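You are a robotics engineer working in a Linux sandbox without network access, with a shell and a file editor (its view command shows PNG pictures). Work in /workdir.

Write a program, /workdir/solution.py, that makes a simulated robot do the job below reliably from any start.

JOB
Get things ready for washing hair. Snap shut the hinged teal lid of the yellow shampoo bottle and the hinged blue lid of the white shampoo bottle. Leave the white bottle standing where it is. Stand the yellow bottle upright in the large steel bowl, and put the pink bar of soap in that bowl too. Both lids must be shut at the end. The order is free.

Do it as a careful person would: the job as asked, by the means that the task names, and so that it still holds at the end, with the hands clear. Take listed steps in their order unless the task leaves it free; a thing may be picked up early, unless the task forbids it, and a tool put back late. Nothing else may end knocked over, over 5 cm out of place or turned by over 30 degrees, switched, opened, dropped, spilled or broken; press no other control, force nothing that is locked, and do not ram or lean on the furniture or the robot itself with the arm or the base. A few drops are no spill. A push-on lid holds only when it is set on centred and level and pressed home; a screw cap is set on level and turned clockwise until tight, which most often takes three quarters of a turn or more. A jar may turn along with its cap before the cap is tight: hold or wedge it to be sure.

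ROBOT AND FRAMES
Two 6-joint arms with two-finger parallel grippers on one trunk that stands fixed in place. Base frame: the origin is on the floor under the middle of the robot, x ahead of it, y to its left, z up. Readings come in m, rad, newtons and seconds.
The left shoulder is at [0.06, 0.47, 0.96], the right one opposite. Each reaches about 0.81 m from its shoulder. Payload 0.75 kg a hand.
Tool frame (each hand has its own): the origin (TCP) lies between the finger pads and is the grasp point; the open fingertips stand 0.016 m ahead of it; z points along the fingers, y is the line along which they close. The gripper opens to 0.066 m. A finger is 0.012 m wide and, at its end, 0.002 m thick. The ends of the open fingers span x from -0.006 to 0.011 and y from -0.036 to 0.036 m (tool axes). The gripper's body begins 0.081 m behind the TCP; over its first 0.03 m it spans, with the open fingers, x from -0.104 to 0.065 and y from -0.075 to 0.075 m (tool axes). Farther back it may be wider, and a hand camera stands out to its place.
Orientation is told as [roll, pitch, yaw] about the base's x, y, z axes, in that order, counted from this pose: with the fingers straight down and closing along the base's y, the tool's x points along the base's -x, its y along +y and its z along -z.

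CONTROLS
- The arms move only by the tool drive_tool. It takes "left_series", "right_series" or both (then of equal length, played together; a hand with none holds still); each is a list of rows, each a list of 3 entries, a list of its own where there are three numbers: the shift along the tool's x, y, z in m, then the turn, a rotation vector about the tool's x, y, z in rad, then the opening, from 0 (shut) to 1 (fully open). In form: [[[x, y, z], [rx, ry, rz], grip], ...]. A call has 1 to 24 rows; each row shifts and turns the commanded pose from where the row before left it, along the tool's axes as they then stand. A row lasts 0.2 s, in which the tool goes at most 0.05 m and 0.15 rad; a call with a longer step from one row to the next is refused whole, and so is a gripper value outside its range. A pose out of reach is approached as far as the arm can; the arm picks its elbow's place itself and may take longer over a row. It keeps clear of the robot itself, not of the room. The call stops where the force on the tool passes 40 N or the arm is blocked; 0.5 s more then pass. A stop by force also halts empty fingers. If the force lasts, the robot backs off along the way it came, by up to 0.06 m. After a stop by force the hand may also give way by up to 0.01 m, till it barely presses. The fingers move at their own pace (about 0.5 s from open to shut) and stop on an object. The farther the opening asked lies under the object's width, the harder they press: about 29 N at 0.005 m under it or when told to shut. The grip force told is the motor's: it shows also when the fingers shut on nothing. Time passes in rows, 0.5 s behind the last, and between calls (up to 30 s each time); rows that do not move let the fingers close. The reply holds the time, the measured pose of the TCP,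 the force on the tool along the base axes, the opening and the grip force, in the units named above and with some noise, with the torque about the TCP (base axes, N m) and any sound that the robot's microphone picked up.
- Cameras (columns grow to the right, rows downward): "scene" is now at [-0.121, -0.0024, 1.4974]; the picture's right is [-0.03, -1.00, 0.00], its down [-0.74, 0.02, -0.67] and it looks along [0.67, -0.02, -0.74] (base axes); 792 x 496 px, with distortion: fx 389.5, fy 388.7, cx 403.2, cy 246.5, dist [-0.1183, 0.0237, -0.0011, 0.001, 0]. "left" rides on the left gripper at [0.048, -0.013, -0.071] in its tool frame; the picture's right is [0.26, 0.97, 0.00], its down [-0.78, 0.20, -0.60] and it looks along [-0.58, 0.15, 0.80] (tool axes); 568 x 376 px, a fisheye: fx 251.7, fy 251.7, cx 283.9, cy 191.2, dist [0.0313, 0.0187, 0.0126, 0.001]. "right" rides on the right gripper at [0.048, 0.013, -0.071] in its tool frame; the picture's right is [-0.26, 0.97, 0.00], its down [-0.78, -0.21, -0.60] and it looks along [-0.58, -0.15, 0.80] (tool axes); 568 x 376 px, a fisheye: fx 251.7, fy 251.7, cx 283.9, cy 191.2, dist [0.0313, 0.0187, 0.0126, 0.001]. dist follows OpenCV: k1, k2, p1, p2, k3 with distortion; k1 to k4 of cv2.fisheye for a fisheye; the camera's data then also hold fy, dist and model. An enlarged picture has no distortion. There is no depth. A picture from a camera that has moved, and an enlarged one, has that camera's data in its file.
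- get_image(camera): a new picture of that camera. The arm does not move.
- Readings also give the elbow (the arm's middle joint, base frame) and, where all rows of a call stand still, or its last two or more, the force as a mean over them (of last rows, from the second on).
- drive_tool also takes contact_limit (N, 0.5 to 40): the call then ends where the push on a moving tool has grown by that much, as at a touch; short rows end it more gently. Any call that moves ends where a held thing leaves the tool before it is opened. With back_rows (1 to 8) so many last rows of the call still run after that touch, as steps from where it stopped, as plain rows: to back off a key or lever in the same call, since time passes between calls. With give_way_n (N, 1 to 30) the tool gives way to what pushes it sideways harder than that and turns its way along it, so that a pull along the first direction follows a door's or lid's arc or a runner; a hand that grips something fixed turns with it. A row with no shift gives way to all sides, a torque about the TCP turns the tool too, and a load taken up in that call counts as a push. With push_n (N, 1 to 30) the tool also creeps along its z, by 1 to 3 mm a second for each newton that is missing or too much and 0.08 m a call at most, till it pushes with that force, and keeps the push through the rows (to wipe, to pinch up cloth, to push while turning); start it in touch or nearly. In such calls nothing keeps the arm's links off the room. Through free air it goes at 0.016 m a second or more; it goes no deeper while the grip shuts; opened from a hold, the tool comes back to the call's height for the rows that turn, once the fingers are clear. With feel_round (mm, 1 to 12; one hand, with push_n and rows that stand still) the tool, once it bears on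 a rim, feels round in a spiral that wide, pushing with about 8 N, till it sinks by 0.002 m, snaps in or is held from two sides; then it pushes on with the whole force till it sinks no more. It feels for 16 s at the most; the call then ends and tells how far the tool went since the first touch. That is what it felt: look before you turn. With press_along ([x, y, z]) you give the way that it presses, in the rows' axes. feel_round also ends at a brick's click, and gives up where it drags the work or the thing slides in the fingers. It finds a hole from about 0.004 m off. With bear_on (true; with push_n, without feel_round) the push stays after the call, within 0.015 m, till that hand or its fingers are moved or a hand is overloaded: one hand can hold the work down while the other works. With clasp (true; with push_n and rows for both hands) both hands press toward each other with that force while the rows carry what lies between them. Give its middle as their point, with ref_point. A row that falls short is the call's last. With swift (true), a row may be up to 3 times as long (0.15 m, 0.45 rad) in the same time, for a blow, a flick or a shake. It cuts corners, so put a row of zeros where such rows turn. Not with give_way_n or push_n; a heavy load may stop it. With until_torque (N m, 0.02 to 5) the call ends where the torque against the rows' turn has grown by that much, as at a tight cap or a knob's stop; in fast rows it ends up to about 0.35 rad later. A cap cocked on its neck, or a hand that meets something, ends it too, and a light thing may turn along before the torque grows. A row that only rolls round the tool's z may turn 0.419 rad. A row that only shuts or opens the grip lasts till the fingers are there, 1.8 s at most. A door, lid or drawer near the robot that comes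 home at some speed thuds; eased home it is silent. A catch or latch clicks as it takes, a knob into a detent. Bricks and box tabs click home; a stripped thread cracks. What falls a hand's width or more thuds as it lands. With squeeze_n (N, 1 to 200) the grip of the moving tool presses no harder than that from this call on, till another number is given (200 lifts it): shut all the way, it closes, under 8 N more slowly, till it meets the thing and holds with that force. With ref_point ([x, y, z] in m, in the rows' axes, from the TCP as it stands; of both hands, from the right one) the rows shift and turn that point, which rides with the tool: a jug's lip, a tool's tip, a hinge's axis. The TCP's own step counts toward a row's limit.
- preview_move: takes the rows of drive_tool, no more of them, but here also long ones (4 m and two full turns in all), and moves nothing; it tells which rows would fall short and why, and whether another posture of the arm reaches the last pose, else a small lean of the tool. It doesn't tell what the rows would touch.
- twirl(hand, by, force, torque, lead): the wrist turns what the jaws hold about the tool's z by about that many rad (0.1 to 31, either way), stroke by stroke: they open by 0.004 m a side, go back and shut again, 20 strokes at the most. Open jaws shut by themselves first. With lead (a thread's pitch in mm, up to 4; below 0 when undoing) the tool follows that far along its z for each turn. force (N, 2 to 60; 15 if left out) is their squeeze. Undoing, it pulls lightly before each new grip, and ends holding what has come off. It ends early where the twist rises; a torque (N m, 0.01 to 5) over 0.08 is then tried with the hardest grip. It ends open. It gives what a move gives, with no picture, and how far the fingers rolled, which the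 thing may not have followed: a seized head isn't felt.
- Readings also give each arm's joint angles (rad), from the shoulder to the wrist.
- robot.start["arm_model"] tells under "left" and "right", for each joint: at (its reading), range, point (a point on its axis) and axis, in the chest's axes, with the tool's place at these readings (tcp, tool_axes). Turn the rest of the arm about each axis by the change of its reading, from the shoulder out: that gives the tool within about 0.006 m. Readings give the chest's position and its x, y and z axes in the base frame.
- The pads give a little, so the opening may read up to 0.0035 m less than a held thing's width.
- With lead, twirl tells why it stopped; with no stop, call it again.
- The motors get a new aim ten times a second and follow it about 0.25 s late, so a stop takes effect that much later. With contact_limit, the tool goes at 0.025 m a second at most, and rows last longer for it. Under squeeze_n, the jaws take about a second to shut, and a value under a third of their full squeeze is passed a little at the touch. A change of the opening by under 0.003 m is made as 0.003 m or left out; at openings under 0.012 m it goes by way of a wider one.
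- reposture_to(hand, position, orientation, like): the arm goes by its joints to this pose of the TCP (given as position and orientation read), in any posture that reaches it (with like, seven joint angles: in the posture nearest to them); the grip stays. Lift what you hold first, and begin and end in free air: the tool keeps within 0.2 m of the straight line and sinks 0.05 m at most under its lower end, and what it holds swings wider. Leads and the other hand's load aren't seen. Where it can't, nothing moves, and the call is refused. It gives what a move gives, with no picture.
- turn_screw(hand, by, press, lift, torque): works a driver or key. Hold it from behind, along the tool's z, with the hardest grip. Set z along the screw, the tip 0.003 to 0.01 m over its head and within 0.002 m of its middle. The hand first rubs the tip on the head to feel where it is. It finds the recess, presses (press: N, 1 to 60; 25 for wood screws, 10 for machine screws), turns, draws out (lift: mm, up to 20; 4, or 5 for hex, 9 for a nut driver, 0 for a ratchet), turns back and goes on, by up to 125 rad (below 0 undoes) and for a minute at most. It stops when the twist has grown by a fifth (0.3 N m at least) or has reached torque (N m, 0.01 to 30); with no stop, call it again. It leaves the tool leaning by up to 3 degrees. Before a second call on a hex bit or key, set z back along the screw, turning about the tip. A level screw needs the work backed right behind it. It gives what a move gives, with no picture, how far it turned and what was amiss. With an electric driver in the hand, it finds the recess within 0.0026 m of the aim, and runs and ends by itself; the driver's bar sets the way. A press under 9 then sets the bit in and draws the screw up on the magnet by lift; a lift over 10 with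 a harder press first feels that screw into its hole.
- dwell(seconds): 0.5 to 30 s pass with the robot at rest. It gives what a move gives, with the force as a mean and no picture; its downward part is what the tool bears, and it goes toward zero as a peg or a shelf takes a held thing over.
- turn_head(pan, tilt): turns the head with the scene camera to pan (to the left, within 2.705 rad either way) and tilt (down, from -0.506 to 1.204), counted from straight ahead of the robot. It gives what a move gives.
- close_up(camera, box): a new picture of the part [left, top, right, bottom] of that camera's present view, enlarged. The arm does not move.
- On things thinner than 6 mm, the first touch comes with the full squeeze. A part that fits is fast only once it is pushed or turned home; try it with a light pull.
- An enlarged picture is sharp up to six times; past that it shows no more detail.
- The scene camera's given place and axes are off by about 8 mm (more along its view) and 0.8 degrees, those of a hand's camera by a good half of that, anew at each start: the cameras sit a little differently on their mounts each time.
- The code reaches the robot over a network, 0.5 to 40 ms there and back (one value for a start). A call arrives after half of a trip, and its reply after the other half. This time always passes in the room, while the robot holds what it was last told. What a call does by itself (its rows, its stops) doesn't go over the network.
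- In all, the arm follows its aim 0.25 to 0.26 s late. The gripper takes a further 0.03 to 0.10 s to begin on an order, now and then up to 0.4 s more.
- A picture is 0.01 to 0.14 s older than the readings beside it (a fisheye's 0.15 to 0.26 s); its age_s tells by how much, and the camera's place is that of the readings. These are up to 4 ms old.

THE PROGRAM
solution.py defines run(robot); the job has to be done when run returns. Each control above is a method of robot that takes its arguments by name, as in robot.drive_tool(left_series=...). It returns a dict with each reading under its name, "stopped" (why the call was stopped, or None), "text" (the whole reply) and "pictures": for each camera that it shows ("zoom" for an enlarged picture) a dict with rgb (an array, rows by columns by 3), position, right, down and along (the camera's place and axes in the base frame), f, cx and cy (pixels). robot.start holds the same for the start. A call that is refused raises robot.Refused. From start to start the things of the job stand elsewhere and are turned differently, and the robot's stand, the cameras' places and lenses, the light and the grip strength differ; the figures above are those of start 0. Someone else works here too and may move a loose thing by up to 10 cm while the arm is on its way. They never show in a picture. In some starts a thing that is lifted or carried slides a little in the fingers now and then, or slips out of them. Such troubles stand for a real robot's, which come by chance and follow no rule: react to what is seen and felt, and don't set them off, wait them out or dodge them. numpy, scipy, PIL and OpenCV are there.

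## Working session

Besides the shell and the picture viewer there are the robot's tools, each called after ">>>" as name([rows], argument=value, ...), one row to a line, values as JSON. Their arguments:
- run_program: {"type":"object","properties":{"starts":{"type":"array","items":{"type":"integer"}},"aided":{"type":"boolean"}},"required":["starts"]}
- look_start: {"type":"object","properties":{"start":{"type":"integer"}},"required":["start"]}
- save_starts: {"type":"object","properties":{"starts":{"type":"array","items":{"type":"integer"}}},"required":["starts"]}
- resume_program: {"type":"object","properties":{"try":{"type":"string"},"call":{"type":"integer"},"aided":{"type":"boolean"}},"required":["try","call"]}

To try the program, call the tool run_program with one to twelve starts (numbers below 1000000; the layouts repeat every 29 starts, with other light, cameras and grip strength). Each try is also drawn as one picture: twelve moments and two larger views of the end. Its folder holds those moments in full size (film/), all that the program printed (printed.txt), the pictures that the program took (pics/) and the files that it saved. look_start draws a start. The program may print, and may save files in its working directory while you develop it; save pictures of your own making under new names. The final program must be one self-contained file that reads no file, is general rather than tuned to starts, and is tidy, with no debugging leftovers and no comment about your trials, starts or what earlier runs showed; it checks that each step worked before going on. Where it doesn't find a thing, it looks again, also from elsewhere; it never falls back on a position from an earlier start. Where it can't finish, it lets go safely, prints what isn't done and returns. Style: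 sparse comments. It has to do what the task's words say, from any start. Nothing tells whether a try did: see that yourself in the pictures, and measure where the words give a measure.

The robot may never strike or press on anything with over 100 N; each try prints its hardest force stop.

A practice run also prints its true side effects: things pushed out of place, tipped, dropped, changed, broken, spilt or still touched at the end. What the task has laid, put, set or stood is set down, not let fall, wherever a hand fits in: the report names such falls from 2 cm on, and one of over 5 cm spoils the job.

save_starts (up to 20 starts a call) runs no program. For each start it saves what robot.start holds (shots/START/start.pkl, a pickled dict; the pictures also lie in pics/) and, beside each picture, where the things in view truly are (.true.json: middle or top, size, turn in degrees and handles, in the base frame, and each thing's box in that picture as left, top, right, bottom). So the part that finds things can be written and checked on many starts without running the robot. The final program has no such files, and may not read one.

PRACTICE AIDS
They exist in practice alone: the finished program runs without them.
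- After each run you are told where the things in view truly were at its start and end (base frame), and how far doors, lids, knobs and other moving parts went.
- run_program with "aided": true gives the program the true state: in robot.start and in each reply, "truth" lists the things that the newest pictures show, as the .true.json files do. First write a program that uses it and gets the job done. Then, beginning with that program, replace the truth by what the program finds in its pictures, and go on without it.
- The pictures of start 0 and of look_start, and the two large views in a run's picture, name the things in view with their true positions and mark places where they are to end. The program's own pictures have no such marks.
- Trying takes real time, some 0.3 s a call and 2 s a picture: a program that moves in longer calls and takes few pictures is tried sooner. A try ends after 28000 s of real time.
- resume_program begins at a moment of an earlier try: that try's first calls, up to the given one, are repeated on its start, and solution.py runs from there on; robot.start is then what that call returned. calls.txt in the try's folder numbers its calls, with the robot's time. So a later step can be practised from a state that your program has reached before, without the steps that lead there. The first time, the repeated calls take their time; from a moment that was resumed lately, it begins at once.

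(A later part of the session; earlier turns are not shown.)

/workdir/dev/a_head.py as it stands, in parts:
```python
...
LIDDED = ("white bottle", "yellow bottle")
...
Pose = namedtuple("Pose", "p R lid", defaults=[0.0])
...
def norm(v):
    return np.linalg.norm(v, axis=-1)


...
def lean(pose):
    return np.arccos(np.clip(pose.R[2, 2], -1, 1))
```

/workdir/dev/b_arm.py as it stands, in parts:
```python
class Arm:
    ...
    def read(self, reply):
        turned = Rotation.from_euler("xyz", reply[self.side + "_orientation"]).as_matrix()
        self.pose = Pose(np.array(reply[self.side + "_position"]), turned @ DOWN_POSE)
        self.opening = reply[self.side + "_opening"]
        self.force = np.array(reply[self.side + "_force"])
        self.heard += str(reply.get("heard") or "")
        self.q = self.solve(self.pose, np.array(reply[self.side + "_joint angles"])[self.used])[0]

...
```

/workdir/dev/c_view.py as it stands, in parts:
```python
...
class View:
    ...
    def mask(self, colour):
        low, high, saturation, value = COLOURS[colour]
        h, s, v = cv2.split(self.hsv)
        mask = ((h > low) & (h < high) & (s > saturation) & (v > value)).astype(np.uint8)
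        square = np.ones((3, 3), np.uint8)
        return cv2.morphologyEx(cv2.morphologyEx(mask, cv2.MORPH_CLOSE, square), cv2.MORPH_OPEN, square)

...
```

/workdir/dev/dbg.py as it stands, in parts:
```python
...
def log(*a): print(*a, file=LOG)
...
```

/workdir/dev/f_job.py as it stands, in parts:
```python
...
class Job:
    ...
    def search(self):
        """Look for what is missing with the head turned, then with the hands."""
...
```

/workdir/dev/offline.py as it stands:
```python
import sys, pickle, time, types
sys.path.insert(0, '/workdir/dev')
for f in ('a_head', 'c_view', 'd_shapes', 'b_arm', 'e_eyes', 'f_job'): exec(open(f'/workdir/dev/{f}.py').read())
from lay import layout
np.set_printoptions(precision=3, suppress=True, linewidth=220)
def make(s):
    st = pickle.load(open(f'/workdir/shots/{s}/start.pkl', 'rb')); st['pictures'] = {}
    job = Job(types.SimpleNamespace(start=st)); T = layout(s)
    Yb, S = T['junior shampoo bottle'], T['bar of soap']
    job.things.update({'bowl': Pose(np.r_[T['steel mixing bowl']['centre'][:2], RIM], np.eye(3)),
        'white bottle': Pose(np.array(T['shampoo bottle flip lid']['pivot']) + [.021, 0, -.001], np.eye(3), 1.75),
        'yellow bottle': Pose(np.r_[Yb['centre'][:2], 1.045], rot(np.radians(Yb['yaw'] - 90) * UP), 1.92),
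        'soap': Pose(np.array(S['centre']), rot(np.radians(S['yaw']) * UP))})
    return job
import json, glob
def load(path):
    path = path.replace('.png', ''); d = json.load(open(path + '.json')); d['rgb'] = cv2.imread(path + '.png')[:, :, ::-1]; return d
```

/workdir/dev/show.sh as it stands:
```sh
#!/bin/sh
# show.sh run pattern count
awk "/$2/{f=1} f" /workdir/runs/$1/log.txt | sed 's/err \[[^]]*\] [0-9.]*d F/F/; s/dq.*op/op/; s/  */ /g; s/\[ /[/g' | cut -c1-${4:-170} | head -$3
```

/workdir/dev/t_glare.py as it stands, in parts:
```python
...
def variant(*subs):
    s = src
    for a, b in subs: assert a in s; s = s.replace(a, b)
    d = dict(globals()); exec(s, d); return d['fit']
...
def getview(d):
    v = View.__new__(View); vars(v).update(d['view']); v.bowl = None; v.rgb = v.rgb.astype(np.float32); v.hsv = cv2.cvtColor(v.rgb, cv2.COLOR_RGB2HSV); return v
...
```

>>> run_program(starts=[308,310,292,294,312,313,314,315,316,317,318,319], aided=true)

```text
start 308: the program ran to its end; ended at 210 s after 158 calls; force stops 0; side effects: none; picture: runs/056_start308/film.png
truly, at the start (base frame, m): shampoo bottle flip lid middle [0.602, -0.24, 1.066], turned to 100.0 degrees (shut 0.0, open 150.0); junior shampoo bottle flip lid middle [0.631, 0.308, 1.064], turned to 110.0 degrees (shut 0.0, open 150.0); junior shampoo bottle middle [0.634, 0.277, 0.947], turned 5.0 degrees; steel mixing bowl middle [0.602, -0.018, 0.912], turned 3.0 degrees; bar of soap middle [0.487, 0.325, 0.865], turned -114.0 degrees
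truly, at the end (base frame, m): shampoo bottle flip lid middle [0.63, -0.24, 1.05], turned to -0.0 degrees (shut 0.0, open 150.0); junior shampoo bottle flip lid middle [0.586, -0.001, 1.054], turned to -0.0 degrees (shut 0.0, open 150.0); junior shampoo bottle middle [0.586, -0.001, 0.951], turned 29.0 degrees; steel mixing bowl middle [0.603, -0.017, 0.912], turned 3.0 degrees; bar of soap middle [0.622, -0.039, 0.869], turned -140.0 degrees
truly, parts that move: shampoo bottle flip lid turns from 0 (shut) to 150 (open) degrees: 100 at the start, -0 to 100 on the way, -0 at the end; junior shampoo bottle flip lid turns from 0 (shut) to 150 (open) degrees: 110 at the start, -0 to 110 on the way, -0 at the end; right table drawer slides from 0 (shut) to 320 (open) mm: 0 at the start, 0 to 0 on the way, 0 at the end; left table drawer slides from 0 (shut) to 320 (open) mm: 0 at the start, 0 to 0 on the way, 0 at the end; left bulb wall of the serum bottle slides from 0 (shut) to 4 (open) mm: -0 at the start, -0 to -0 on the way, -0 at the end; right bulb wall of the serum bottle slides from 0 (shut) to 4 (open) mm: -0 at the start, -0 to -0 on the way, -0 at the end; left bulb wall of the blue bottle slides from 0 (shut) to 4 (open) mm: -0 at the start, -0 to -0 on the way, -0 at the end; right bulb wall of the blue bottle slides from 0 (shut) to 4 (open) mm: -0 at the start, -0 to -0 on the way, -0 at the end
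Trouble: the left arm did not get there: it fell short
Done.

start 310: the program ran to its end; ended at 181 s after 131 calls; force stops 1, the hardest at 40 N; side effects: none; picture: runs/056_start310/film.png
truly, at the start (base frame, m): shampoo bottle flip lid middle [0.402, -0.34, 1.066], turned to 100.0 degrees (shut 0.0, open 150.0); junior shampoo bottle flip lid middle [0.433, 0.262, 1.064], turned to 110.0 degrees (shut 0.0, open 150.0); junior shampoo bottle middle [0.402, 0.265, 0.947], turned -95.0 degrees; steel mixing bowl middle [0.357, -0.122, 0.912], turned -86.0 degrees; bar of soap middle [0.334, 0.144, 0.865], turned -100.0 degrees; shampoo bottle middle [0.43, -0.34, 0.947], turned 90.0 degrees; left bulb wall of the serum bottle middle [0.591, 0.613, 0.948], slid to -0.0 (shut 0.0, open 0.004); funnel middle [0.614, -0.154, 0.963], turned -100.0 degrees; bottle cap middle [0.625, 0.34, 0.94], turned -72.0 degrees; dropper middle [0.59, 0.615, 0.898], turned -70.0 degrees; bottle cap middle [0.645, 0.515, 0.925], turned -65.0 degrees; hair oil bottle middle [0.59, 0.615, 0.889], turned -70.0 degrees
truly, at the end (base frame, m): shampoo bottle flip lid middle [0.43, -0.34, 1.05], turned to -0.0 degrees (shut 0.0, open 150.0); junior shampoo bottle flip lid middle [0.328, -0.135, 1.054], turned to -0.0 degrees (shut 0.0, open 150.0); junior shampoo bottle middle [0.328, -0.135, 0.951], turned -54.0 degrees; steel mixing bowl middle [0.357, -0.122, 0.912], turned -86.0 degrees; bar of soap middle [0.378, -0.118, 0.869], turned -63.0 degrees; shampoo bottle middle [0.43, -0.34, 0.947], turned 90.0 degrees; left bulb wall of the serum bottle middle [0.591, 0.613, 0.948], slid to -0.0 (shut 0.0, open 0.004)
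truly, parts that move: shampoo bottle flip lid turns from 0 (shut) to 150 (open) degrees: 100 at the start, -0 to 100 on the way, -0 at the end; junior shampoo bottle flip lid turns from 0 (shut) to 150 (open) degrees: 110 at the start, -0 to 110 on the way, -0 at the end; left bulb wall of the serum bottle slides from 0 (shut) to 4 (open) mm: -0 at the start, -0 to -0 on the way, -0 at the end; right table drawer slides from 0 (shut) to 320 (open) mm: 0 at the start, 0 to 0 on the way, 0 at the end; left bulb wall of the blue bottle slides from 0 (shut) to 4 (open) mm: -0 at the start, -0 to -0 on the way, -0 at the end; right bulb wall of the blue bottle slides from 0 (shut) to 4 (open) mm: -0 at the start, -0 to -0 on the way, -0 at the end; left table drawer slides from 0 (shut) to 320 (open) mm: 0 at the start, 0 to 0 on the way, 0 at the end; right bulb wall of the serum bottle slides from 0 (shut) to 4 (open) mm: -0 at the start, -0 to -0 on the way, -0 at the end
Done.

start 292: the program ran to its end; ended at 216 s after 158 calls; force stops 0; side effects: none; picture: runs/056_start292/film.png
truly, at the start (base frame, m): shampoo bottle flip lid middle [0.452, -0.29, 1.066], turned to 100.0 degrees (shut 0.0, open 150.0); junior shampoo bottle flip lid middle [0.558, 0.253, 1.064], turned to 110.0 degrees (shut 0.0, open 150.0); junior shampoo bottle middle [0.527, 0.245, 0.947], turned -76.0 degrees; steel mixing bowl middle [0.422, -0.066, 0.912], turned 176.0 degrees; bar of soap middle [0.358, 0.247, 0.865], turned -94.0 degrees; shampoo bottle middle [0.48, -0.29, 0.947], turned 90.0 degrees
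truly, at the end (base frame, m): shampoo bottle flip lid middle [0.481, -0.29, 1.05], turned to -0.0 degrees (shut 0.0, open 150.0); junior shampoo bottle flip lid middle [0.441, -0.066, 1.068], turned to 109.9 degrees (shut 0.0, open 150.0); junior shampoo bottle middle [0.411, -0.074, 0.951], turned -75.0 degrees; steel mixing bowl middle [0.43, -0.063, 0.912], turned 176.0 degrees; bar of soap middle [0.459, -0.055, 0.869], turned -74.0 degrees; shampoo bottle middle [0.48, -0.29, 0.947], turned 90.0 degrees
truly, parts that move: shampoo bottle flip lid turns from 0 (shut) to 150 (open) degrees: 100 at the start, -0 to 100 on the way, -0 at the end; junior shampoo bottle flip lid turns from 0 (shut) to 150 (open) degrees: 110 at the start, 109.9 to 110.1 on the way, 109.9 at the end; right table drawer slides from 0 (shut) to 320 (open) mm: 0 at the start, 0 to 0 on the way, 0 at the end; left bulb wall of the blue bottle slides from 0 (shut) to 4 (open) mm: -0 at the start, -0 to -0 on the way, -0 at the end; right bulb wall of the blue bottle slides from 0 (shut) to 4 (open) mm: -0 at the start, -0 to -0 on the way, -0 at the end; left table drawer slides from 0 (shut) to 320 (open) mm: 0 at the start, 0 to 0 on the way, 0 at the end; left bulb wall of the serum bottle slides from 0 (shut) to 4 (open) mm: -0 at the start, -0 to -0 on the way, -0 at the end; right bulb wall of the serum bottle slides from 0 (shut) to 4 (open) mm: -0 at the start, -0 to -0 on the way, -0 at the end
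Trouble: the left hand does not see the yellow bottle
Trouble: the left hand does not see the yellow bottle
Trouble: the left hand does not see the yellow bottle
Trouble: the left hand does not see the yellow bottle
Trouble: the left hand does not see the yellow bottle
Trouble: the left hand does not see the soap
Not done: snap the yellow bottle's lid shut

start 294: the program ran to its end; ended at 256 s after 193 calls; force stops 1, the hardest at 40 N; side effects: none; picture: runs/056_start294/film.png
truly, at the start (base frame, m): shampoo bottle flip lid middle [0.552, -0.29, 1.066], turned to 100.0 degrees (shut 0.0, open 150.0); junior shampoo bottle flip lid middle [0.632, 0.242, 1.064], turned to 110.0 degrees (shut 0.0, open 150.0); junior shampoo bottle middle [0.62, 0.213, 0.947], turned -22.0 degrees; steel mixing bowl middle [0.535, -0.093, 0.912], turned 90.0 degrees; bar of soap middle [0.443, 0.101, 0.865], turned -104.0 degrees; shampoo bottle middle [0.58, -0.29, 0.947], turned 90.0 degrees
truly, at the end (base frame, m): shampoo bottle flip lid middle [0.58, -0.29, 1.05], turned to -0.0 degrees (shut 0.0, open 150.0); junior shampoo bottle flip lid middle [0.516, -0.075, 1.054], turned to -0.0 degrees (shut 0.0, open 150.0); junior shampoo bottle middle [0.516, -0.075, 0.951], turned 15.0 degrees; steel mixing bowl middle [0.536, -0.093, 0.912], turned 91.0 degrees; bar of soap middle [0.558, -0.114, 0.869], turned -135.0 degrees
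truly, parts that move: shampoo bottle flip lid turns from 0 (shut) to 150 (open) degrees: 100 at the start, 0 to 100 on the way, -0 at the end; junior shampoo bottle flip lid turns from 0 (shut) to 150 (open) degrees: 110 at the start, -0 to 110 on the way, -0 at the end; right table drawer slides from 0 (shut) to 320 (open) mm: 0 at the start, 0 to 0 on the way, 0 at the end; right bulb wall of the blue bottle slides from 0 (shut) to 4 (open) mm: -0 at the start, -0 to -0 on the way, -0 at the end; left bulb wall of the blue bottle slides from 0 (shut) to 4 (open) mm: -0 at the start, -0 to -0 on the way, -0 at the end; left table drawer slides from 0 (shut) to 320 (open) mm: 0 at the start, 0 to 0 on the way, 0 at the end; left bulb wall of the serum bottle slides from 0 (shut) to 4 (open) mm: -0 at the start, -0 to -0 on the way, -0 at the end; right bulb wall of the serum bottle slides from 0 (shut) to 4 (open) mm: -0 at the start, -0 to -0 on the way, -0 at the end
Trouble: the left arm did not get there: stopped in row 8 (left hand): the held thing left the tool; the commanded pose is now the measured one
Trouble: the left arm did not get there: stopped in row 6 (left hand): the held thing left the tool; the commanded pose is now the measured one
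Done.

start 312: the program ran to its end; ended at 202 s after 150 calls; force stops 0; side effects: none; picture: runs/056_start312/film.png
truly, at the start (base frame, m): shampoo bottle flip lid middle [0.602, -0.34, 1.066], turned to 100.0 degrees (shut 0.0, open 150.0); junior shampoo bottle flip lid middle [0.546, 0.238, 1.064], turned to 110.0 degrees (shut 0.0, open 150.0); junior shampoo bottle middle [0.568, 0.26, 0.947], turned 135.0 degrees; steel mixing bowl middle [0.561, -0.099, 0.912], turned -14.0 degrees; bar of soap middle [0.49, 0.145, 0.865], turned -112.0 degrees; shampoo bottle middle [0.63, -0.34, 0.947], turned 90.0 degrees
truly, at the end (base frame, m): shampoo bottle flip lid middle [0.631, -0.34, 1.05], turned to -0.0 degrees (shut 0.0, open 150.0); junior shampoo bottle flip lid middle [0.543, -0.081, 1.054], turned to -0.0 degrees (shut 0.0, open 150.0); junior shampoo bottle middle [0.543, -0.081, 0.951], turned 48.0 degrees; steel mixing bowl middle [0.561, -0.099, 0.912], turned -14.0 degrees; bar of soap middle [0.584, -0.112, 0.869], turned -126.0 degrees
truly, parts that move: shampoo bottle flip lid turns from 0 (shut) to 150 (open) degrees: 100 at the start, -0 to 100 on the way, -0 at the end; junior shampoo bottle flip lid turns from 0 (shut) to 150 (open) degrees: 110 at the start, 0 to 110 on the way, -0 at the end; right table drawer slides from 0 (shut) to 320 (open) mm: 0 at the start, 0 to 0 on the way, 0 at the end; right bulb wall of the blue bottle slides from 0 (shut) to 4 (open) mm: -0 at the start, -0 to -0 on the way, -0 at the end; left bulb wall of the blue bottle slides from 0 (shut) to 4 (open) mm: -0 at the start, -0 to -0 on the way, -0 at the end; left table drawer slides from 0 (shut) to 320 (open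) mm: 0 at the start, 0 to 0 on the way, 0 at the end; left bulb wall of the serum bottle slides from 0 (shut) to 4 (open) mm: -0 at the start, -0 to -0 on the way, -0 at the end; right bulb wall of the serum bottle slides from 0 (shut) to 4 (open) mm: -0 at the start, -0 to -0 on the way, -0 at the end
Done.

start 313: the program ran to its end; ended at 188 s after 144 calls; force stops 0; side effects: none; picture: runs/056_start313/film.png
truly, at the start (base frame, m): shampoo bottle flip lid middle [0.502, -0.24, 1.066], turned to 100.0 degrees (shut 0.0, open 150.0); junior shampoo bottle flip lid middle [0.535, 0.215, 1.064], turned to 110.0 degrees (shut 0.0, open 150.0); junior shampoo bottle middle [0.505, 0.225, 0.947], turned -108.0 degrees; steel mixing bowl middle [0.472, -0.011, 0.912], turned 160.0 degrees; bar of soap middle [0.385, 0.291, 0.865], turned -125.0 degrees; shampoo bottle middle [0.53, -0.24, 0.947], turned 90.0 degrees
truly, at the end (base frame, m): shampoo bottle flip lid middle [0.53, -0.24, 1.05], turned to -0.0 degrees (shut 0.0, open 150.0); junior shampoo bottle flip lid middle [0.492, 0.006, 1.054], turned to -0.0 degrees (shut 0.0, open 150.0); junior shampoo bottle middle [0.493, 0.007, 0.951], turned -60.0 degrees; steel mixing bowl middle [0.472, -0.011, 0.912], turned 160.0 degrees; bar of soap middle [0.448, -0.017, 0.869], turned -64.0 degrees
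truly, parts that move: shampoo bottle flip lid turns from 0 (shut) to 150 (open) degrees: 100 at the start, -0 to 100 on the way, -0 at the end; junior shampoo bottle flip lid turns from 0 (shut) to 150 (open) degrees: 110 at the start, -0 to 110 on the way, -0 at the end; right table drawer slides from 0 (shut) to 320 (open) mm: 0 at the start, 0 to 0 on the way, 0 at the end; left bulb wall of the blue bottle slides from 0 (shut) to 4 (open) mm: -0 at the start, -0 to -0 on the way, -0 at the end; left table drawer slides from 0 (shut) to 320 (open) mm: 0 at the start, 0 to 0 on the way, 0 at the end; left bulb wall of the serum bottle slides from 0 (shut) to 4 (open) mm: -0 at the start, -0 to -0 on the way, -0 at the end; right bulb wall of the blue bottle slides from 0 (shut) to 4 (open) mm: -0 at the start, -0 to -0 on the way, -0 at the end
Trouble: the soap is not where it was
Done.

start 314: the program ran to its end; ended at 180 s after 129 calls; force stops 0; side effects: none; picture: runs/056_start314/film.png
truly, at the start (base frame, m): shampoo bottle flip lid middle [0.502, -0.24, 1.066], turned to 100.0 degrees (shut 0.0, open 150.0); junior shampoo bottle flip lid middle [0.425, 0.347, 1.064], turned to 110.0 degrees (shut 0.0, open 150.0); junior shampoo bottle middle [0.422, 0.316, 0.947], turned -6.0 degrees; steel mixing bowl middle [0.504, -0.022, 0.912], turned 87.0 degrees; bar of soap middle [0.447, 0.203, 0.865], turned -84.0 degrees; shampoo bottle middle [0.53, -0.24, 0.947], turned 90.0 degrees
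truly, at the end (base frame, m): shampoo bottle flip lid middle [0.531, -0.24, 1.05], turned to -0.0 degrees (shut 0.0, open 150.0); junior shampoo bottle flip lid middle [0.519, -0.007, 1.054], turned to -0.0 degrees (shut 0.0, open 150.0); junior shampoo bottle middle [0.519, -0.007, 0.951], turned -50.0 degrees; steel mixing bowl middle [0.504, -0.022, 0.912], turned 87.0 degrees; bar of soap middle [0.483, -0.042, 0.869], turned -46.0 degrees
truly, parts that move: shampoo bottle flip lid turns from 0 (shut) to 150 (open) degrees: 100 at the start, 0 to 100 on the way, -0 at the end; junior shampoo bottle flip lid turns from 0 (shut) to 150 (open) degrees: 110 at the start, -0 to 110 on the way, -0 at the end; right table drawer slides from 0 (shut) to 320 (open) mm: 0 at the start, 0 to 0 on the way, 0 at the end; left bulb wall of the blue bottle slides from 0 (shut) to 4 (open) mm: -0 at the start, -0 to -0 on the way, -0 at the end; left table drawer slides from 0 (shut) to 320 (open) mm: 0 at the start, 0 to 0 on the way, 0 at the end; right bulb wall of the blue bottle slides from 0 (shut) to 4 (open) mm: -0 at the start, -0 to -0 on the way, -0 at the end
Done.

start 315: the program ran to its end; ended at 195 s after 151 calls; force stops 0; side effects: none; picture: runs/056_start315/film.png
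truly, at the start (base frame, m): shampoo bottle flip lid middle [0.552, -0.29, 1.066], turned to 100.0 degrees (shut 0.0, open 150.0); junior shampoo bottle flip lid middle [0.661, 0.319, 1.064], turned to 110.0 degrees (shut 0.0, open 150.0); junior shampoo bottle middle [0.646, 0.291, 0.947], turned -29.0 degrees; steel mixing bowl middle [0.54, -0.048, 0.912], turned 168.0 degrees; bar of soap middle [0.503, 0.225, 0.865], turned 91.0 degrees; shampoo bottle middle [0.58, -0.29, 0.947], turned 90.0 degrees
truly, at the end (base frame, m): shampoo bottle flip lid middle [0.58, -0.29, 1.05], turned to -0.0 degrees (shut 0.0, open 150.0); junior shampoo bottle flip lid middle [0.523, -0.032, 1.054], turned to -0.0 degrees (shut 0.0, open 150.0); junior shampoo bottle middle [0.523, -0.032, 0.951], turned -130.0 degrees; steel mixing bowl middle [0.54, -0.048, 0.912], turned 168.0 degrees; bar of soap middle [0.567, -0.062, 0.869], turned 62.0 degrees
truly, parts that move: shampoo bottle flip lid turns from 0 (shut) to 150 (open) degrees: 100 at the start, -0 to 100 on the way, -0 at the end; junior shampoo bottle flip lid turns from 0 (shut) to 150 (open) degrees: 110 at the start, -0 to 110 on the way, -0 at the end; right table drawer slides from 0 (shut) to 320 (open) mm: 0 at the start, 0 to 0 on the way, 0 at the end; left bulb wall of the blue bottle slides from 0 (shut) to 4 (open) mm: -0 at the start, -0 to -0 on the way, -0 at the end; right bulb wall of the blue bottle slides from 0 (shut) to 4 (open) mm: -0 at the start, -0 to -0 on the way, -0 at the end; left bulb wall of the serum bottle slides from 0 (shut) to 4 (open) mm: -0 at the start, -0 to -0 on the way, -0 at the end; left table drawer slides from 0 (shut) to 320 (open) mm: 0 at the start, 0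 to 0 on the way, 0 at the end
Done.

start 316: the program ran to its end; ended at 173 s after 128 calls; force stops 0; side effects: none; picture: runs/056_start316/film.png
truly, at the start (base frame, m): shampoo bottle flip lid middle [0.502, -0.24, 1.066], turned to 100.0 degrees (shut 0.0, open 150.0); junior shampoo bottle flip lid middle [0.462, 0.314, 1.064], turned to 110.0 degrees (shut 0.0, open 150.0); junior shampoo bottle middle [0.489, 0.331, 0.947], turned 122.0 degrees; steel mixing bowl middle [0.476, 0.009, 0.912], turned -179.0 degrees; bar of soap middle [0.466, 0.228, 0.865], turned 155.0 degrees; shampoo bottle middle [0.53, -0.24, 0.947], turned 90.0 degrees
truly, at the end (base frame, m): shampoo bottle flip lid middle [0.531, -0.24, 1.05], turned to -0.0 degrees (shut 0.0, open 150.0); junior shampoo bottle flip lid middle [0.473, -0.013, 1.054], turned to -0.0 degrees (shut 0.0, open 150.0); junior shampoo bottle middle [0.473, -0.013, 0.951], turned 131.0 degrees; steel mixing bowl middle [0.478, 0.007, 0.912], turned -179.0 degrees; bar of soap middle [0.507, 0.026, 0.871], turned 125.0 degrees
truly, parts that move: shampoo bottle flip lid turns from 0 (shut) to 150 (open) degrees: 100 at the start, -0 to 100 on the way, -0 at the end; junior shampoo bottle flip lid turns from 0 (shut) to 150 (open) degrees: 110 at the start, -0 to 110 on the way, -0 at the end; right table drawer slides from 0 (shut) to 320 (open) mm: 0 at the start, 0 to 0 on the way, 0 at the end; left bulb wall of the blue bottle slides from 0 (shut) to 4 (open) mm: -0 at the start, -0 to -0 on the way, -0 at the end; left table drawer slides from 0 (shut) to 320 (open) mm: 0 at the start, 0 to 0 on the way, 0 at the end; left bulb wall of the serum bottle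 slides from 0 (shut) to 4 (open) mm: -0 at the start, -0 to -0 on the way, -0 at the end; right bulb wall of the blue bottle slides from 0 (shut) to 4 (open) mm: -0 at the start, -0 to -0 on the way, -0 at the end
Done.

start 317: the program ran to its end; ended at 201 s after 149 calls; force stops 0; side effects: none; picture: runs/056_start317/film.png
truly, at the start (base frame, m): shampoo bottle flip lid middle [0.552, -0.29, 1.066], turned to 100.0 degrees (shut 0.0, open 150.0); junior shampoo bottle flip lid middle [0.598, 0.255, 1.064], turned to 110.0 degrees (shut 0.0, open 150.0); junior shampoo bottle middle [0.622, 0.276, 0.947], turned 132.0 degrees; steel mixing bowl middle [0.515, -0.057, 0.912], turned 88.0 degrees; bar of soap middle [0.489, 0.254, 0.865], turned -139.0 degrees; shampoo bottle middle [0.58, -0.29, 0.947], turned 90.0 degrees
truly, at the end (base frame, m): shampoo bottle flip lid middle [0.58, -0.29, 1.05], turned to -0.0 degrees (shut 0.0, open 150.0); junior shampoo bottle flip lid middle [0.498, -0.071, 1.054], turned to -0.0 degrees (shut 0.0, open 150.0); junior shampoo bottle middle [0.498, -0.072, 0.951], turned 132.0 degrees; steel mixing bowl middle [0.516, -0.057, 0.912], turned 88.0 degrees; bar of soap middle [0.541, -0.042, 0.869], turned 119.0 degrees
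truly, parts that move: shampoo bottle flip lid turns from 0 (shut) to 150 (open) degrees: 100 at the start, -0 to 100 on the way, -0 at the end; junior shampoo bottle flip lid turns from 0 (shut) to 150 (open) degrees: 110 at the start, -0 to 110 on the way, -0 at the end; right table drawer slides from 0 (shut) to 320 (open) mm: 0 at the start, 0 to 0 on the way, 0 at the end; left bulb wall of the blue bottle slides from 0 (shut) to 4 (open) mm: -0 at the start, -0 to -0 on the way, -0 at the end; right bulb wall of the blue bottle slides from 0 (shut) to 4 (open) mm: -0 at the start, -0 to -0 on the way, -0 at the end; left table drawer slides from 0 (shut) to 320 (open) mm: 0 at the start, 0 to 0 on the way, 0 at the end; left bulb wall of the serum bottle slides from 0 (shut) to 4 (open) mm: -0 at the start, -0 to -0 on the way, -0 at the end; right bulb wall of the serum bottle slides from 0 (shut) to 4 (open) mm: -0 at the start, -0 to -0 on the way, -0 at the end
Trouble: the left hand does not see the soap
Done.

start 318: the program ran to its end; ended at 187 s after 138 calls; force stops 0; side effects: none; picture: runs/056_start318/film.png
truly, at the start (base frame, m): shampoo bottle flip lid middle [0.552, -0.29, 1.066], turned to 100.0 degrees (shut 0.0, open 150.0); junior shampoo bottle flip lid middle [0.581, 0.299, 1.064], turned to 110.0 degrees (shut 0.0, open 150.0); junior shampoo bottle middle [0.611, 0.288, 0.947], turned 70.0 degrees; steel mixing bowl middle [0.555, -0.069, 0.912], turned 177.0 degrees; bar of soap middle [0.565, 0.174, 0.865], turned -141.0 degrees; shampoo bottle middle [0.58, -0.29, 0.947], turned 90.0 degrees
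truly, at the end (base frame, m): shampoo bottle flip lid middle [0.58, -0.29, 1.05], turned to -0.0 degrees (shut 0.0, open 150.0); junior shampoo bottle flip lid middle [0.541, -0.05, 1.054], turned to -0.0 degrees (shut 0.0, open 150.0); junior shampoo bottle middle [0.541, -0.05, 0.951], turned 24.0 degrees; steel mixing bowl middle [0.555, -0.069, 0.912], turned 177.0 degrees; bar of soap middle [0.573, -0.091, 0.869], turned 39.0 degrees
truly, parts that move: shampoo bottle flip lid turns from 0 (shut) to 150 (open) degrees: 100 at the start, -0 to 100 on the way, -0 at the end; junior shampoo bottle flip lid turns from 0 (shut) to 150 (open) degrees: 110 at the start, -0 to 110 on the way, -0 at the end; right table drawer slides from 0 (shut) to 320 (open) mm: 0 at the start, 0 to 0 on the way, 0 at the end; left bulb wall of the blue bottle slides from 0 (shut) to 4 (open) mm: -0 at the start, -0 to -0 on the way, -0 at the end; right bulb wall of the blue bottle slides from 0 (shut) to 4 (open) mm: -0 at the start, -0 to -0 on the way, -0 at the end; left table drawer slides from 0 (shut) to 320 (open) mm: 0 at the start, 0 to 0 on the way, 0 at the end; left bulb wall of the serum bottle slides from 0 (shut) to 4 (open) mm: -0 at the start, -0 to -0 on the way, -0 at the end; right bulb wall of the serum bottle slides from 0 (shut) to 4 (open) mm: -0 at the start, -0 to -0 on the way, -0 at the end
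Done.

start 319: the program ran to its end; ended at 172 s after 130 calls; force stops 0; side effects: none; picture: runs/056_start319/film.png
truly, at the start (base frame, m): shampoo bottle flip lid middle [0.552, -0.24, 1.066], turned to 100.0 degrees (shut 0.0, open 150.0); junior shampoo bottle flip lid middle [0.493, 0.345, 1.064], turned to 110.0 degrees (shut 0.0, open 150.0); junior shampoo bottle middle [0.516, 0.323, 0.947], turned 46.0 degrees; steel mixing bowl middle [0.521, -0.005, 0.912], turned 83.0 degrees; bar of soap middle [0.481, 0.228, 0.865], turned -165.0 degrees; shampoo bottle middle [0.58, -0.24, 0.947], turned 90.0 degrees
truly, at the end (base frame, m): shampoo bottle flip lid middle [0.58, -0.24, 1.05], turned to -0.0 degrees (shut 0.0, open 150.0); junior shampoo bottle flip lid middle [0.503, -0.031, 1.054], turned to 0.0 degrees (shut 0.0, open 150.0); junior shampoo bottle middle [0.503, -0.031, 0.951], turned -43.0 degrees; steel mixing bowl middle [0.521, -0.005, 0.912], turned 83.0 degrees; bar of soap middle [0.543, 0.004, 0.869], turned 127.0 degrees
truly, parts that move: shampoo bottle flip lid turns from 0 (shut) to 150 (open) degrees: 100 at the start, -0 to 100 on the way, -0 at the end; junior shampoo bottle flip lid turns from 0 (shut) to 150 (open) degrees: 110 at the start, -0 to 110 on the way, 0 at the end; right table drawer slides from 0 (shut) to 320 (open) mm: 0 at the start, 0 to 0 on the way, 0 at the end; left bulb wall of the blue bottle slides from 0 (shut) to 4 (open) mm: -0 at the start, -0 to -0 on the way, -0 at the end; right bulb wall of the blue bottle slides from 0 (shut) to 4 (open) mm: -0 at the start, -0 to -0 on the way, -0 at the end; left table drawer slides from 0 (shut) to 320 (open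) mm: 0 at the start, 0 to 0 on the way, 0 at the end; left bulb wall of the serum bottle slides from 0 (shut) to 4 (open) mm: -0 at the start, -0 to -0 on the way, -0 at the end
Done.
```

```bash
cd /workdir; dev/show.sh 056_start292 "> shut yellow" 24 200; ls runs/056_start292/*.jpg | head -0
```

```text
> shut yellow bottle
> sweep yellow bottle
> plan_sweep yellow bottle
< plan_sweep 0.6s ((-1.4862544481974558), (1.1519173063162575))
 #36 l t=49.2 to [0.561 0.322 1.11 ] F [-21. 0. -6.] q [1.16 1.14 1.54 -1.26] op 0.066 
 fit13 yellow bottle q=0.36 p [0.527 0.245 1.047] yaw -165 up [-2.2 0.1] lid 103 moved [-16.7 1.9 -0.2] | err [-0.1 0.2 1.7] 0.6d lid 110.0 0.1s
< sweep TROUBLE the left hand does not see the yellow bottle
< shut TROUBLE the left hand does not see the yellow bottle
> take_stock
 #38 l t=53.5 to [0.25 0.52 1.2 ] F [9. 1. 9.] q [1.49 0.01 2.07 -0.28] op 0.066 
 fit14 white bottle q=1.00 p [0.479 -0.289 1.044] yaw 1 up [0.5 0.5] lid 3 moved [-0.5 0.2 -2.2] | err [-1.8 1. -1.2] 1.5d lid -0.0 0.1s
 fit15 yellow bottle q=0.99 p [0.543 0.243 1.047] yaw -166 up [0.3 -0.5] lid 113 moved [-0. 0. 0.6] | err [16.6 -1.8 1.6] -0.9d lid 110.0 0.2s
 fit16 soap q=1.00 p [0.374 0.251 0.867] yaw 89 up [3.1 -5.5] lid 0 moved [0.1 0. 0.2] | err [16.3 3.5 2.2] 2.7d lid 0 0.0s
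 survey: missing [] score 0.74 shift [0.013 0.008 -0.003] bowl err [7. 2.] 
> shut yellow bottle
> sweep yellow bottle
> plan_sweep yellow bottle
< plan_sweep 0.1s ((-1.48625190980852), (1.1519173063162575))
 #44 l t=58.7 to [0.561 0.322 1.114] F [-16. 0. -3.] q [1.14 1.15 1.53 -1.24] op 0.066 
 fit17 yellow bottle q=0.36 p [0.528 0.246 1.048] yaw -165 up [-4.6 1.8] lid 106 moved [-15.6 2.9 1.5] | err [1. 1.2 3.1] 1.0d lid 110.0 0.1s
< sweep TROUBLE the left hand does not see the yellow bottle
< shut TROUBLE the left hand does not see the yellow bottle
> take_stock
 #46 l t=63.1 to [0.25 0.52 1.2 ] F [8. 2. 10.] q [1.5 0.01 2.06 -0.3 ] op 0.066 
```

```bash
cd /workdir; cat > /tmp/v.py <<'E'
from t_glare import *
d = pickle.load(open('/workdir/runs/056_start292/fit13.pkl', 'rb')); v = getview(d)
im = (np.clip(v.rgb, 0, 1) ** .7 * 255).astype(np.uint8)[:, :, ::-1]
m = np.dstack([v.mask('teal') * 255, v.mask('yellow') * 255, v.mask('yellow') * 255])
a = cv2.imread('/workdir/runs/056_start292/fit13.jpg')
cv2.imwrite('/tmp/m.png', np.vstack([np.hstack([im, m]), cv2.resize(a[:188, 100:384 + 100], (1136, 556))]))
E
cd dev; sed -i 's/^V = {.now.: variant(),/V = {"now": variant()} if 1 else {"now": 0,/' t_glare.py; PYTHONPATH=.:$PYTHONPATH python /tmp/v.py
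```

```text
(no output)
```

View /tmp/m.png

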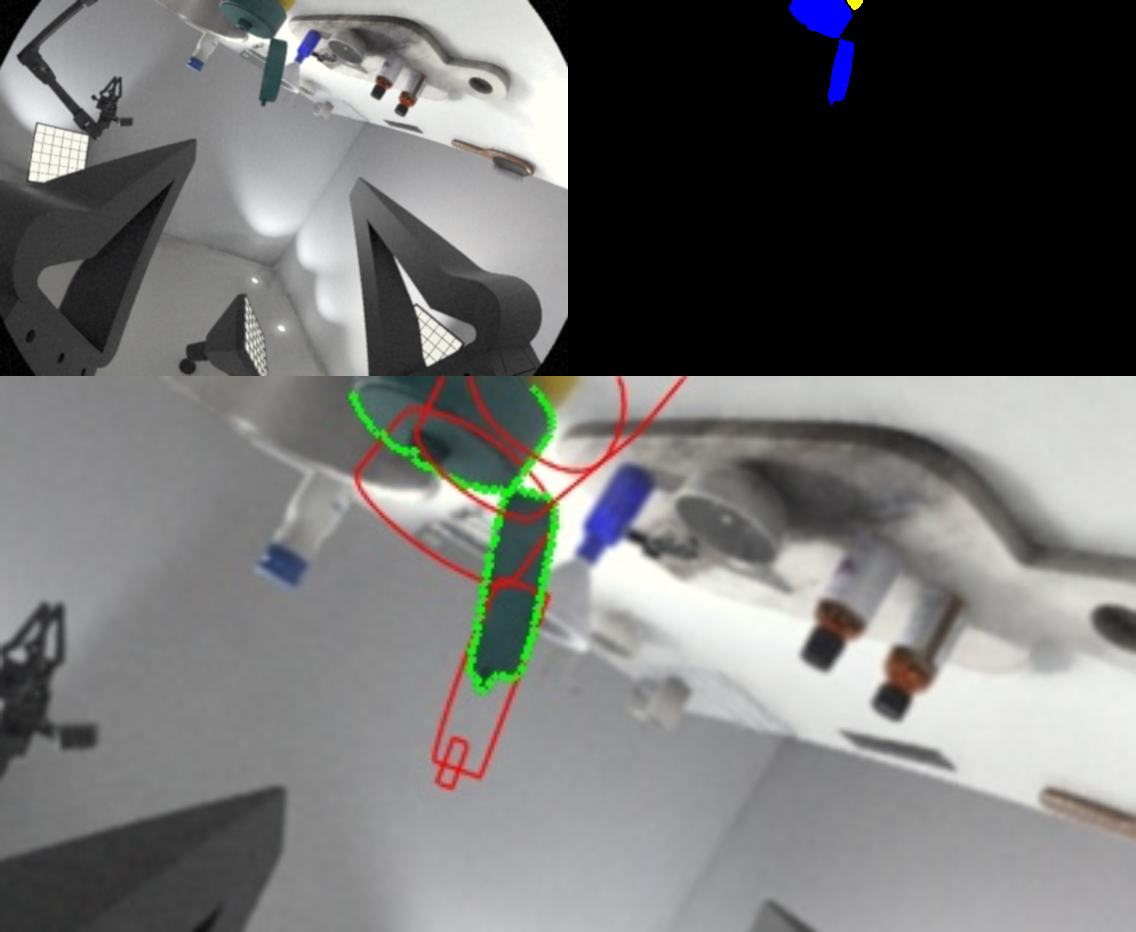

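```bash
cd /workdir/dev; cat > /tmp/v.py <<'E'
from t_glare import *
V = {'new': variant(), 'old': variant(('view.fisheye and name in LIDDED', 'False')), 'late': variant(('view.fisheye and name in LIDDED', 'view.fisheye and name in LIDDED and width < 0.005'))}
for n in (13, 17):
    d = pickle.load(open(f'/workdir/runs/056_start292/fit{n}.pkl', 'rb')); v = getview(d)
    print(v.position, d['guesses'][0][0], d['truth'])
    for k, fn in V.items():
        p, q = fn(v, d['name'], [Pose(*g) for g in d['guesses']], d['slack']); print(k, q, p.p, np.degrees(p.R[:2, 2]), np.degrees(p.lid))
job = make(2); job2 = pickle.load(open('/workdir/shots/2/start.pkl', 'rb'))
E
PYTHONPATH=.:$PYTHONPATH python /tmp/v.py; grep -n "fit.*soap\|grip\|TROUBLE" ../runs/056_start292/log.txt | sed -n '12,40p' | cut -c1-170; ls ../runs/056_start292/pics | head -40 | tr '\n' ' '
```

```text
[0.523 0.405 1.092] [0.543 0.243 1.047] (array([0.527, 0.245, 1.045]), np.float64(-2.8893501956999748), 110.0)
new 0.35625 [0.527 0.245 1.047] [-2.202  0.142] 103.45340754124928
old 0.34375 [0.531 0.247 1.053] [ 7.907 -5.368] 63.77108633175796
late 0.36875 [0.525 0.246 1.046] [-4.066  0.708] 109.4839157798612
[0.527 0.397 1.092] [0.543 0.243 1.047] (array([0.527, 0.245, 1.045]), np.float64(-2.8893501956999748), 110.0)
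new 0.3625 [0.528 0.246 1.048] [-4.615  1.838] 105.62952274565023
old 0.3375 [0.533 0.245 1.053] [ 7.762 -4.949] 63.397504191429476
late 0.3625 [0.528 0.246 1.048] [-4.587  1.829] 105.58340211183969
82:  fit24 soap q=1.00 p [0.374 0.25  0.867] yaw 89 up [ 3.1 -5.4] lid 0 moved [0.1 0.  0.1] | err [16.1  3.4  2.1] 2.7d lid 0 0.0s
90:< sweep TROUBLE the left hand does not see the yellow bottle
91:< shut TROUBLE the left hand does not see the yellow bottle
96:  fit28 soap q=1.00 p [0.374 0.251 0.867] yaw 89 up [ 3.  -5.6] lid 0 moved [0.3 0.2 0.3] | err [16.4  3.6  2.3] 2.8d lid 0 0.0s
104:< sweep TROUBLE the left hand does not see the yellow bottle
105:< shut TROUBLE the left hand does not see the yellow bottle
110:  fit32 soap q=1.00 p [0.374 0.251 0.867] yaw 89 up [ 3.1 -5.6] lid 0 moved [-0.1 -0.1  0. ] | err [16.3  3.5  2. ] 2.9d lid 0 0.0s
117:  fit33 soap q=1.00 p [0.353 0.258 0.865] yaw 83 up [ 6.2 -6.2] lid 0 moved [-21.2   7.4  -2.4] | err [-4.9 10.9 -0.3] -2.6d lid 0 0.1s
118:  fit34 soap q=1.00 p [0.353 0.258 0.865] yaw 83 up [ 7.  -6.3] lid 0 moved [0.  0.2 0.2] | err [-4.9 11.2 -0.1] -2.6d lid 0 0.0s
121:  fit35 soap: nothing
122:< take_soap TROUBLE the left hand does not see the soap
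128:  fit38 soap q=1.00 p [0.457 0.203 0.87 ] yaw 105 up [-3.  -5.7] lid 0 moved [ 0.8 -0.7  3.5] | err [11.9  0.3  5.5] 4.6d lid 0 0.1s
135:  fit39 soap q=1.00 p [0.441 0.209 0.863] yaw 99 up [-4.5 -6.3] lid 0 moved [-16.    5.7  -7.3] | err [-4.1  6.  -1.8] -1.3d lid 0 0.0s
136:  fit40 soap q=1.00 p [0.441 0.209 0.863] yaw 99 up [-4.9 -6.2] lid 0 moved [0.1 0.  0. ] | err [-4.1  6.  -1.8] -1.4d lid 0 0.0s
139:  fit41 soap q=1.00 p [0.44  0.204 0.861] yaw 97 up [-4.6 -5.2] lid 0 moved [-0.5 -5.  -2.6] | err [-4.6  1.  -4.4] -2.6d lid 0 0.0s
140:  fit42 soap q=1.00 p [0.44  0.204 0.861] yaw 97 up [-4.4 -5.2] lid 0 moved [-0.  -0.1  0.2] | err [-4.7  0.9 -4.2] -2.7d lid 0 0.0s
148:  #102 grip 0.0 0.0531 25.2 s[0.389, 0.191, 0.865] y-81 t6
150:  fit43 soap q=1.00 p [0.383 0.224 0.93 ] yaw 96 up [ 0.8 -2.7] lid 0 moved [-4.4 -6.8 -0.1] | err [-2.2  1.  -5. ] -2.0d lid 0 0.0s
155:  fit44 soap q=0.98 p [ 0.41 -0.04  1.02] yaw 123 up [ 0.5 -0.5] lid 0 moved [-0.2  0.5  0. ] | err [ 2.8  2.9 -3.7] 1.3d lid 0 0.0s
160:  #113 grip 1.0 0.0657 0.1 s[0.437, -0.068, 0.869] y-56 t0 b[0.424, -0.065, 0.912] y176 t0
162:  fit45 soap q=0.80 p [ 0.433 -0.057  0.867] yaw 121 up [-1.1  4.9] lid 0 moved [ 0.1 11.1  1.5] | err [-3.9  9.6 -1.7] -2.9d lid 0 0.0s
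168:  fit48 soap q=0.68 p [ 0.448 -0.067  0.868] yaw 124 up [10.3  1.8] lid 0 moved [ 14.6 -10.9   0.5] | err [11.2 -0.2 -1.5] 0.3d lid 0 0.0s
169:  fit49 soap q=0.66 p [ 0.448 -0.067  0.868] yaw 125 up [10.1  1.2] lid 0 moved [ 14.4 -11.    0.7] | err [11.  -0.3 -1.3] 0.6d lid 0 0.1s
182:  #129 grip 0.0 0.0399 25.1 y[0.53, 0.243, 0.948] y-88 t1 ylid 109.9
202:  #147 grip 1.0 0.066 0.0 y[0.41, -0.074, 0.951] y-75 t0
211:  fit61 soap q=0.52 p [ 0.463 -0.027  0.867] yaw 116 up [ 0.  -0.2] lid 0 moved [21.1 28.7  0.4] | err [ 4.  28.1 -1.6] 9.9d lid 0 0.0s
212:  fit62 soap q=0.48 p [ 0.457 -0.01   0.864] yaw -12 up [6.9 8.5] lid 0 moved [15.1 45.5 -2.6] | err [-2.  44.9 -4.6] 62.0d lid 0 0.1s
000_left.json 000_left.png 000_right.json 000_right.png 000_scene.json 000_scene.png 006_scene.json 006_scene.png 007_zoom.json 007_zoom.png 008_zoom.json 008_zoom.png 009_zoom.json 009_zoom.png 010_zoom.json 010_zoom.png 013_right.json 013_right.png 014_right.json 014_right.png 016_right.json 016_right.png 020_right.json 020_right.png 025_right.json 025_right.png 027_right.json 027_right.png 037_scene.json 037_scene.png 038_zoom.json 038_zoom.png 039_zoom.json 039_zoom.png 040_zoom.json 040_zoom.png 041_zoom.json 041_zoom.png 044_left.json 044_left.png 
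```

```bash
cd /workdir/dev; cat > t_multi.py <<'E'
from t_glare import *
V = {'now': variant(), 'multi': variant(("tries = [(0, guess, np.zeros(7)) for guess in guesses]", "tries = [(0, guess, x) for guess in guesses for x in 1.2 * np.vstack([np.zeros(7), np.eye(7)[:3], -np.eye(7)[:3]])]")),
     'z': variant(("tries = [(0, guess, np.zeros(7)) for guess in guesses]", "tries = [(0, guess, x * np.eye(7)[2]) for guess in guesses for x in (0, -1.2, 1.2)]"))}
def one(f):
    d = pickle.load(open(f, 'rb'))
    if d['truth'] is None: return None
    v = getview(d); out = {}
    for k, fn in V.items():
        t = time.time(); p, q = fn(v, d['name'], [Pose(*g) for g in d['guesses']], d['slack'])
        if p is None: return None
        out[k] = (q, np.degrees(lean(p)), p.p, np.degrees(p.lid) - (d['truth'][2] or 0), time.time() - t)
    return f, d['callers'], d['truth'], d['guesses'][0][0], out
if __name__ == '__main__':
    F = sorted(glob.glob('/workdir/runs/05[3-6]*/fit*.pkl'))
    R = [r for r in Pool(2).map(one, F, 8) if r]; print(len(R)); pickle.dump(R, open('/tmp/multi.pkl', 'wb'))
    for k in V: print(k, np.percentile([r[4][k][0] for r in R], [0, 1, 5, 50]).round(2), np.mean([r[4][k][4] for r in R]).round(2))
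    for f, c, t, g, o in R:
        if max(norm(o['now'][2] - o[k][2]) for k in o) > .003:
            print(f[14:-4], c[1], *[f"| {k} q{o[k][0]:.2f} l{o[k][1]:.0f} lid{o[k][3]:.0f} e{((o[k][2] - t[0]) * 1e3).round()}" for k in o])
E
time python t_multi.py; cat > an_first.py <<'E'
import glob, re, numpy as np
rows = []
for d in sorted(glob.glob('/workdir/runs/0[345]*')):
    try: L = open(d + '/log.txt').read().split('\n')
    except OSError: continue
    for i, l in enumerate(L):
        if l.startswith(('< plan_sweep', '< plan_press', '< plan_bottle')):
            for x in L[i + 1:i + 6]:
                m = re.search(r'fit\d+ \w+ bottle q=(\S+).*moved \[([^]]*)\]', x)
                if m: v = np.array(m[2].split(), float); rows.append((round(np.hypot(*v[:2])), round(v[2]), float(m[1]), d[14:], l[7:13])); break
print(len(rows), np.percentile([r[0] for r in rows], [50, 90, 99]), np.percentile([r[1] for r in rows], [0, 1, 10, 50, 90, 99, 100])); print(sorted(rows)[-10:])
E
python an_first.py
```

```text
807
now [0.11 0.6  0.72 0.94] 0.09
multi [0.12 0.64 0.72 0.94] 0.32
z [0.1  0.64 0.72 0.94] 0.19
053_start167/fit39 sight | now q0.96 l5 lid3 e[ 5. -0.  6.] | multi q0.97 l3 lid4 e[ 1. -3.  6.] | z q0.96 l5 lid3 e[ 5. -0.  6.]
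053_start287/fit05 sight | now q0.98 l4 lid-6 e[ -3. -16. -20.] | multi q0.98 l4 lid-39 e[ -7. -16. -17.] | z q0.98 l4 lid-6 e[ -3. -16. -20.]
054_start229/fit04 sight | now q1.00 l4 lid-8 e[ -1. -16. -21.] | multi q0.97 l4 lid-38 e[ -6. -16. -18.] | z q1.00 l4 lid-8 e[ -1. -16. -21.]
054_start258/fit04 sight | now q0.97 l4 lid-4 e[ -2. -16. -20.] | multi q0.99 l4 lid-39 e[ -8. -16. -17.] | z q0.97 l4 lid-4 e[ -2. -16. -20.]
055_start310/fit04 sight | now q0.97 l2 lid-1 e[ 2. -9. -6.] | multi q0.93 l3 lid-30 e[-4. -8. -4.] | z q0.97 l2 lid-1 e[ 2. -9. -6.]
055_start311/fit62 let_go | now q0.11 l3 lid3 e[-20.  16.   2.] | multi q0.12 l3 lid3 e[-23.  17.  -4.] | z q0.10 l3 lid3 e[-20.  16.   2.]
056_start292/fit13 sight | now q0.36 l2 lid-7 e[-0.  0.  2.] | multi q1.00 l4 lid-0 e[-11.  -2. -16.] | z q1.00 l4 lid-0 e[-11.  -2. -16.]
056_start292/fit17 sight | now q0.36 l5 lid-4 e[1. 1. 3.] | multi q1.00 l3 lid0 e[-10.  -1. -15.] | z q1.00 l3 lid0 e[-10.  -1. -15.]
056_start292/fit21 sight | now q0.38 l4 lid2 e[-3.  2.  1.] | multi q1.00 l2 lid1 e[-11.   1. -14.] | z q1.00 l2 lid1 e[-11.   1. -14.]
056_start292/fit25 sight | now q0.40 l5 lid-4 e[0. 0. 2.] | multi q1.00 l3 lid0 e[-11.  -1. -15.] | z q1.00 l3 lid0 e[-11.  -1. -15.]
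056_start292/fit29 sight | now q0.36 l4 lid-6 e[1. 1. 3.] | multi q0.99 l3 lid-0 e[-10.  -1. -15.] | z q0.99 l3 lid-0 e[-10.  -1. -15.]
056_start310/fit04 sight | now q0.96 l3 lid-2 e[ -0.  -7. -10.] | multi q0.99 l7 lid-34 e[-5. -7. -8.] | z q0.96 l3 lid-2 e[ -0.  -7. -10.]
056_start312/fit39 sight | now q0.72 l4 lid4 e[ 1. -7.  6.] | multi q0.72 l4 lid4 e[ 1. -7.  6.] | z q0.86 l8 lid5 e[8. 4. 6.]
056_start319/fit40 check_hold | now q0.77 l6 lid2 e[-1. -4. -5.] | multi q0.77 l6 lid2 e[-1. -4. -5.] | z q0.82 l7 lid2 e[ 2. -6. -7.]
724 [ 8.5 20.  29. ] [-22.   -21.   -10.    -1.     9.    16.77  25.  ]
[(28, -1, 0.78, '055_start307', 'sweep '), (29, -4, 0.94, '055_start311', 'press '), (29, 4, 0.96, '051_start257', 'sweep '), (29, 4, 0.96, '052_start257', 'sweep '), (30, -22, 0.99, '049_start290', 'sweep '), (30, -21, 0.98, '048_start290', 'sweep '), (31, -21, 0.96, '056_start316', 'sweep '), (33, -6, 0.96, '034_start173', 'sweep '), (33, -6, 0.99, '042_start173', 'sweep '), (33, 4, 0.96, '042_start175', 'sweep ')]
real	4m4.755s
user	7m54.441s
sys	0m10.792s
```

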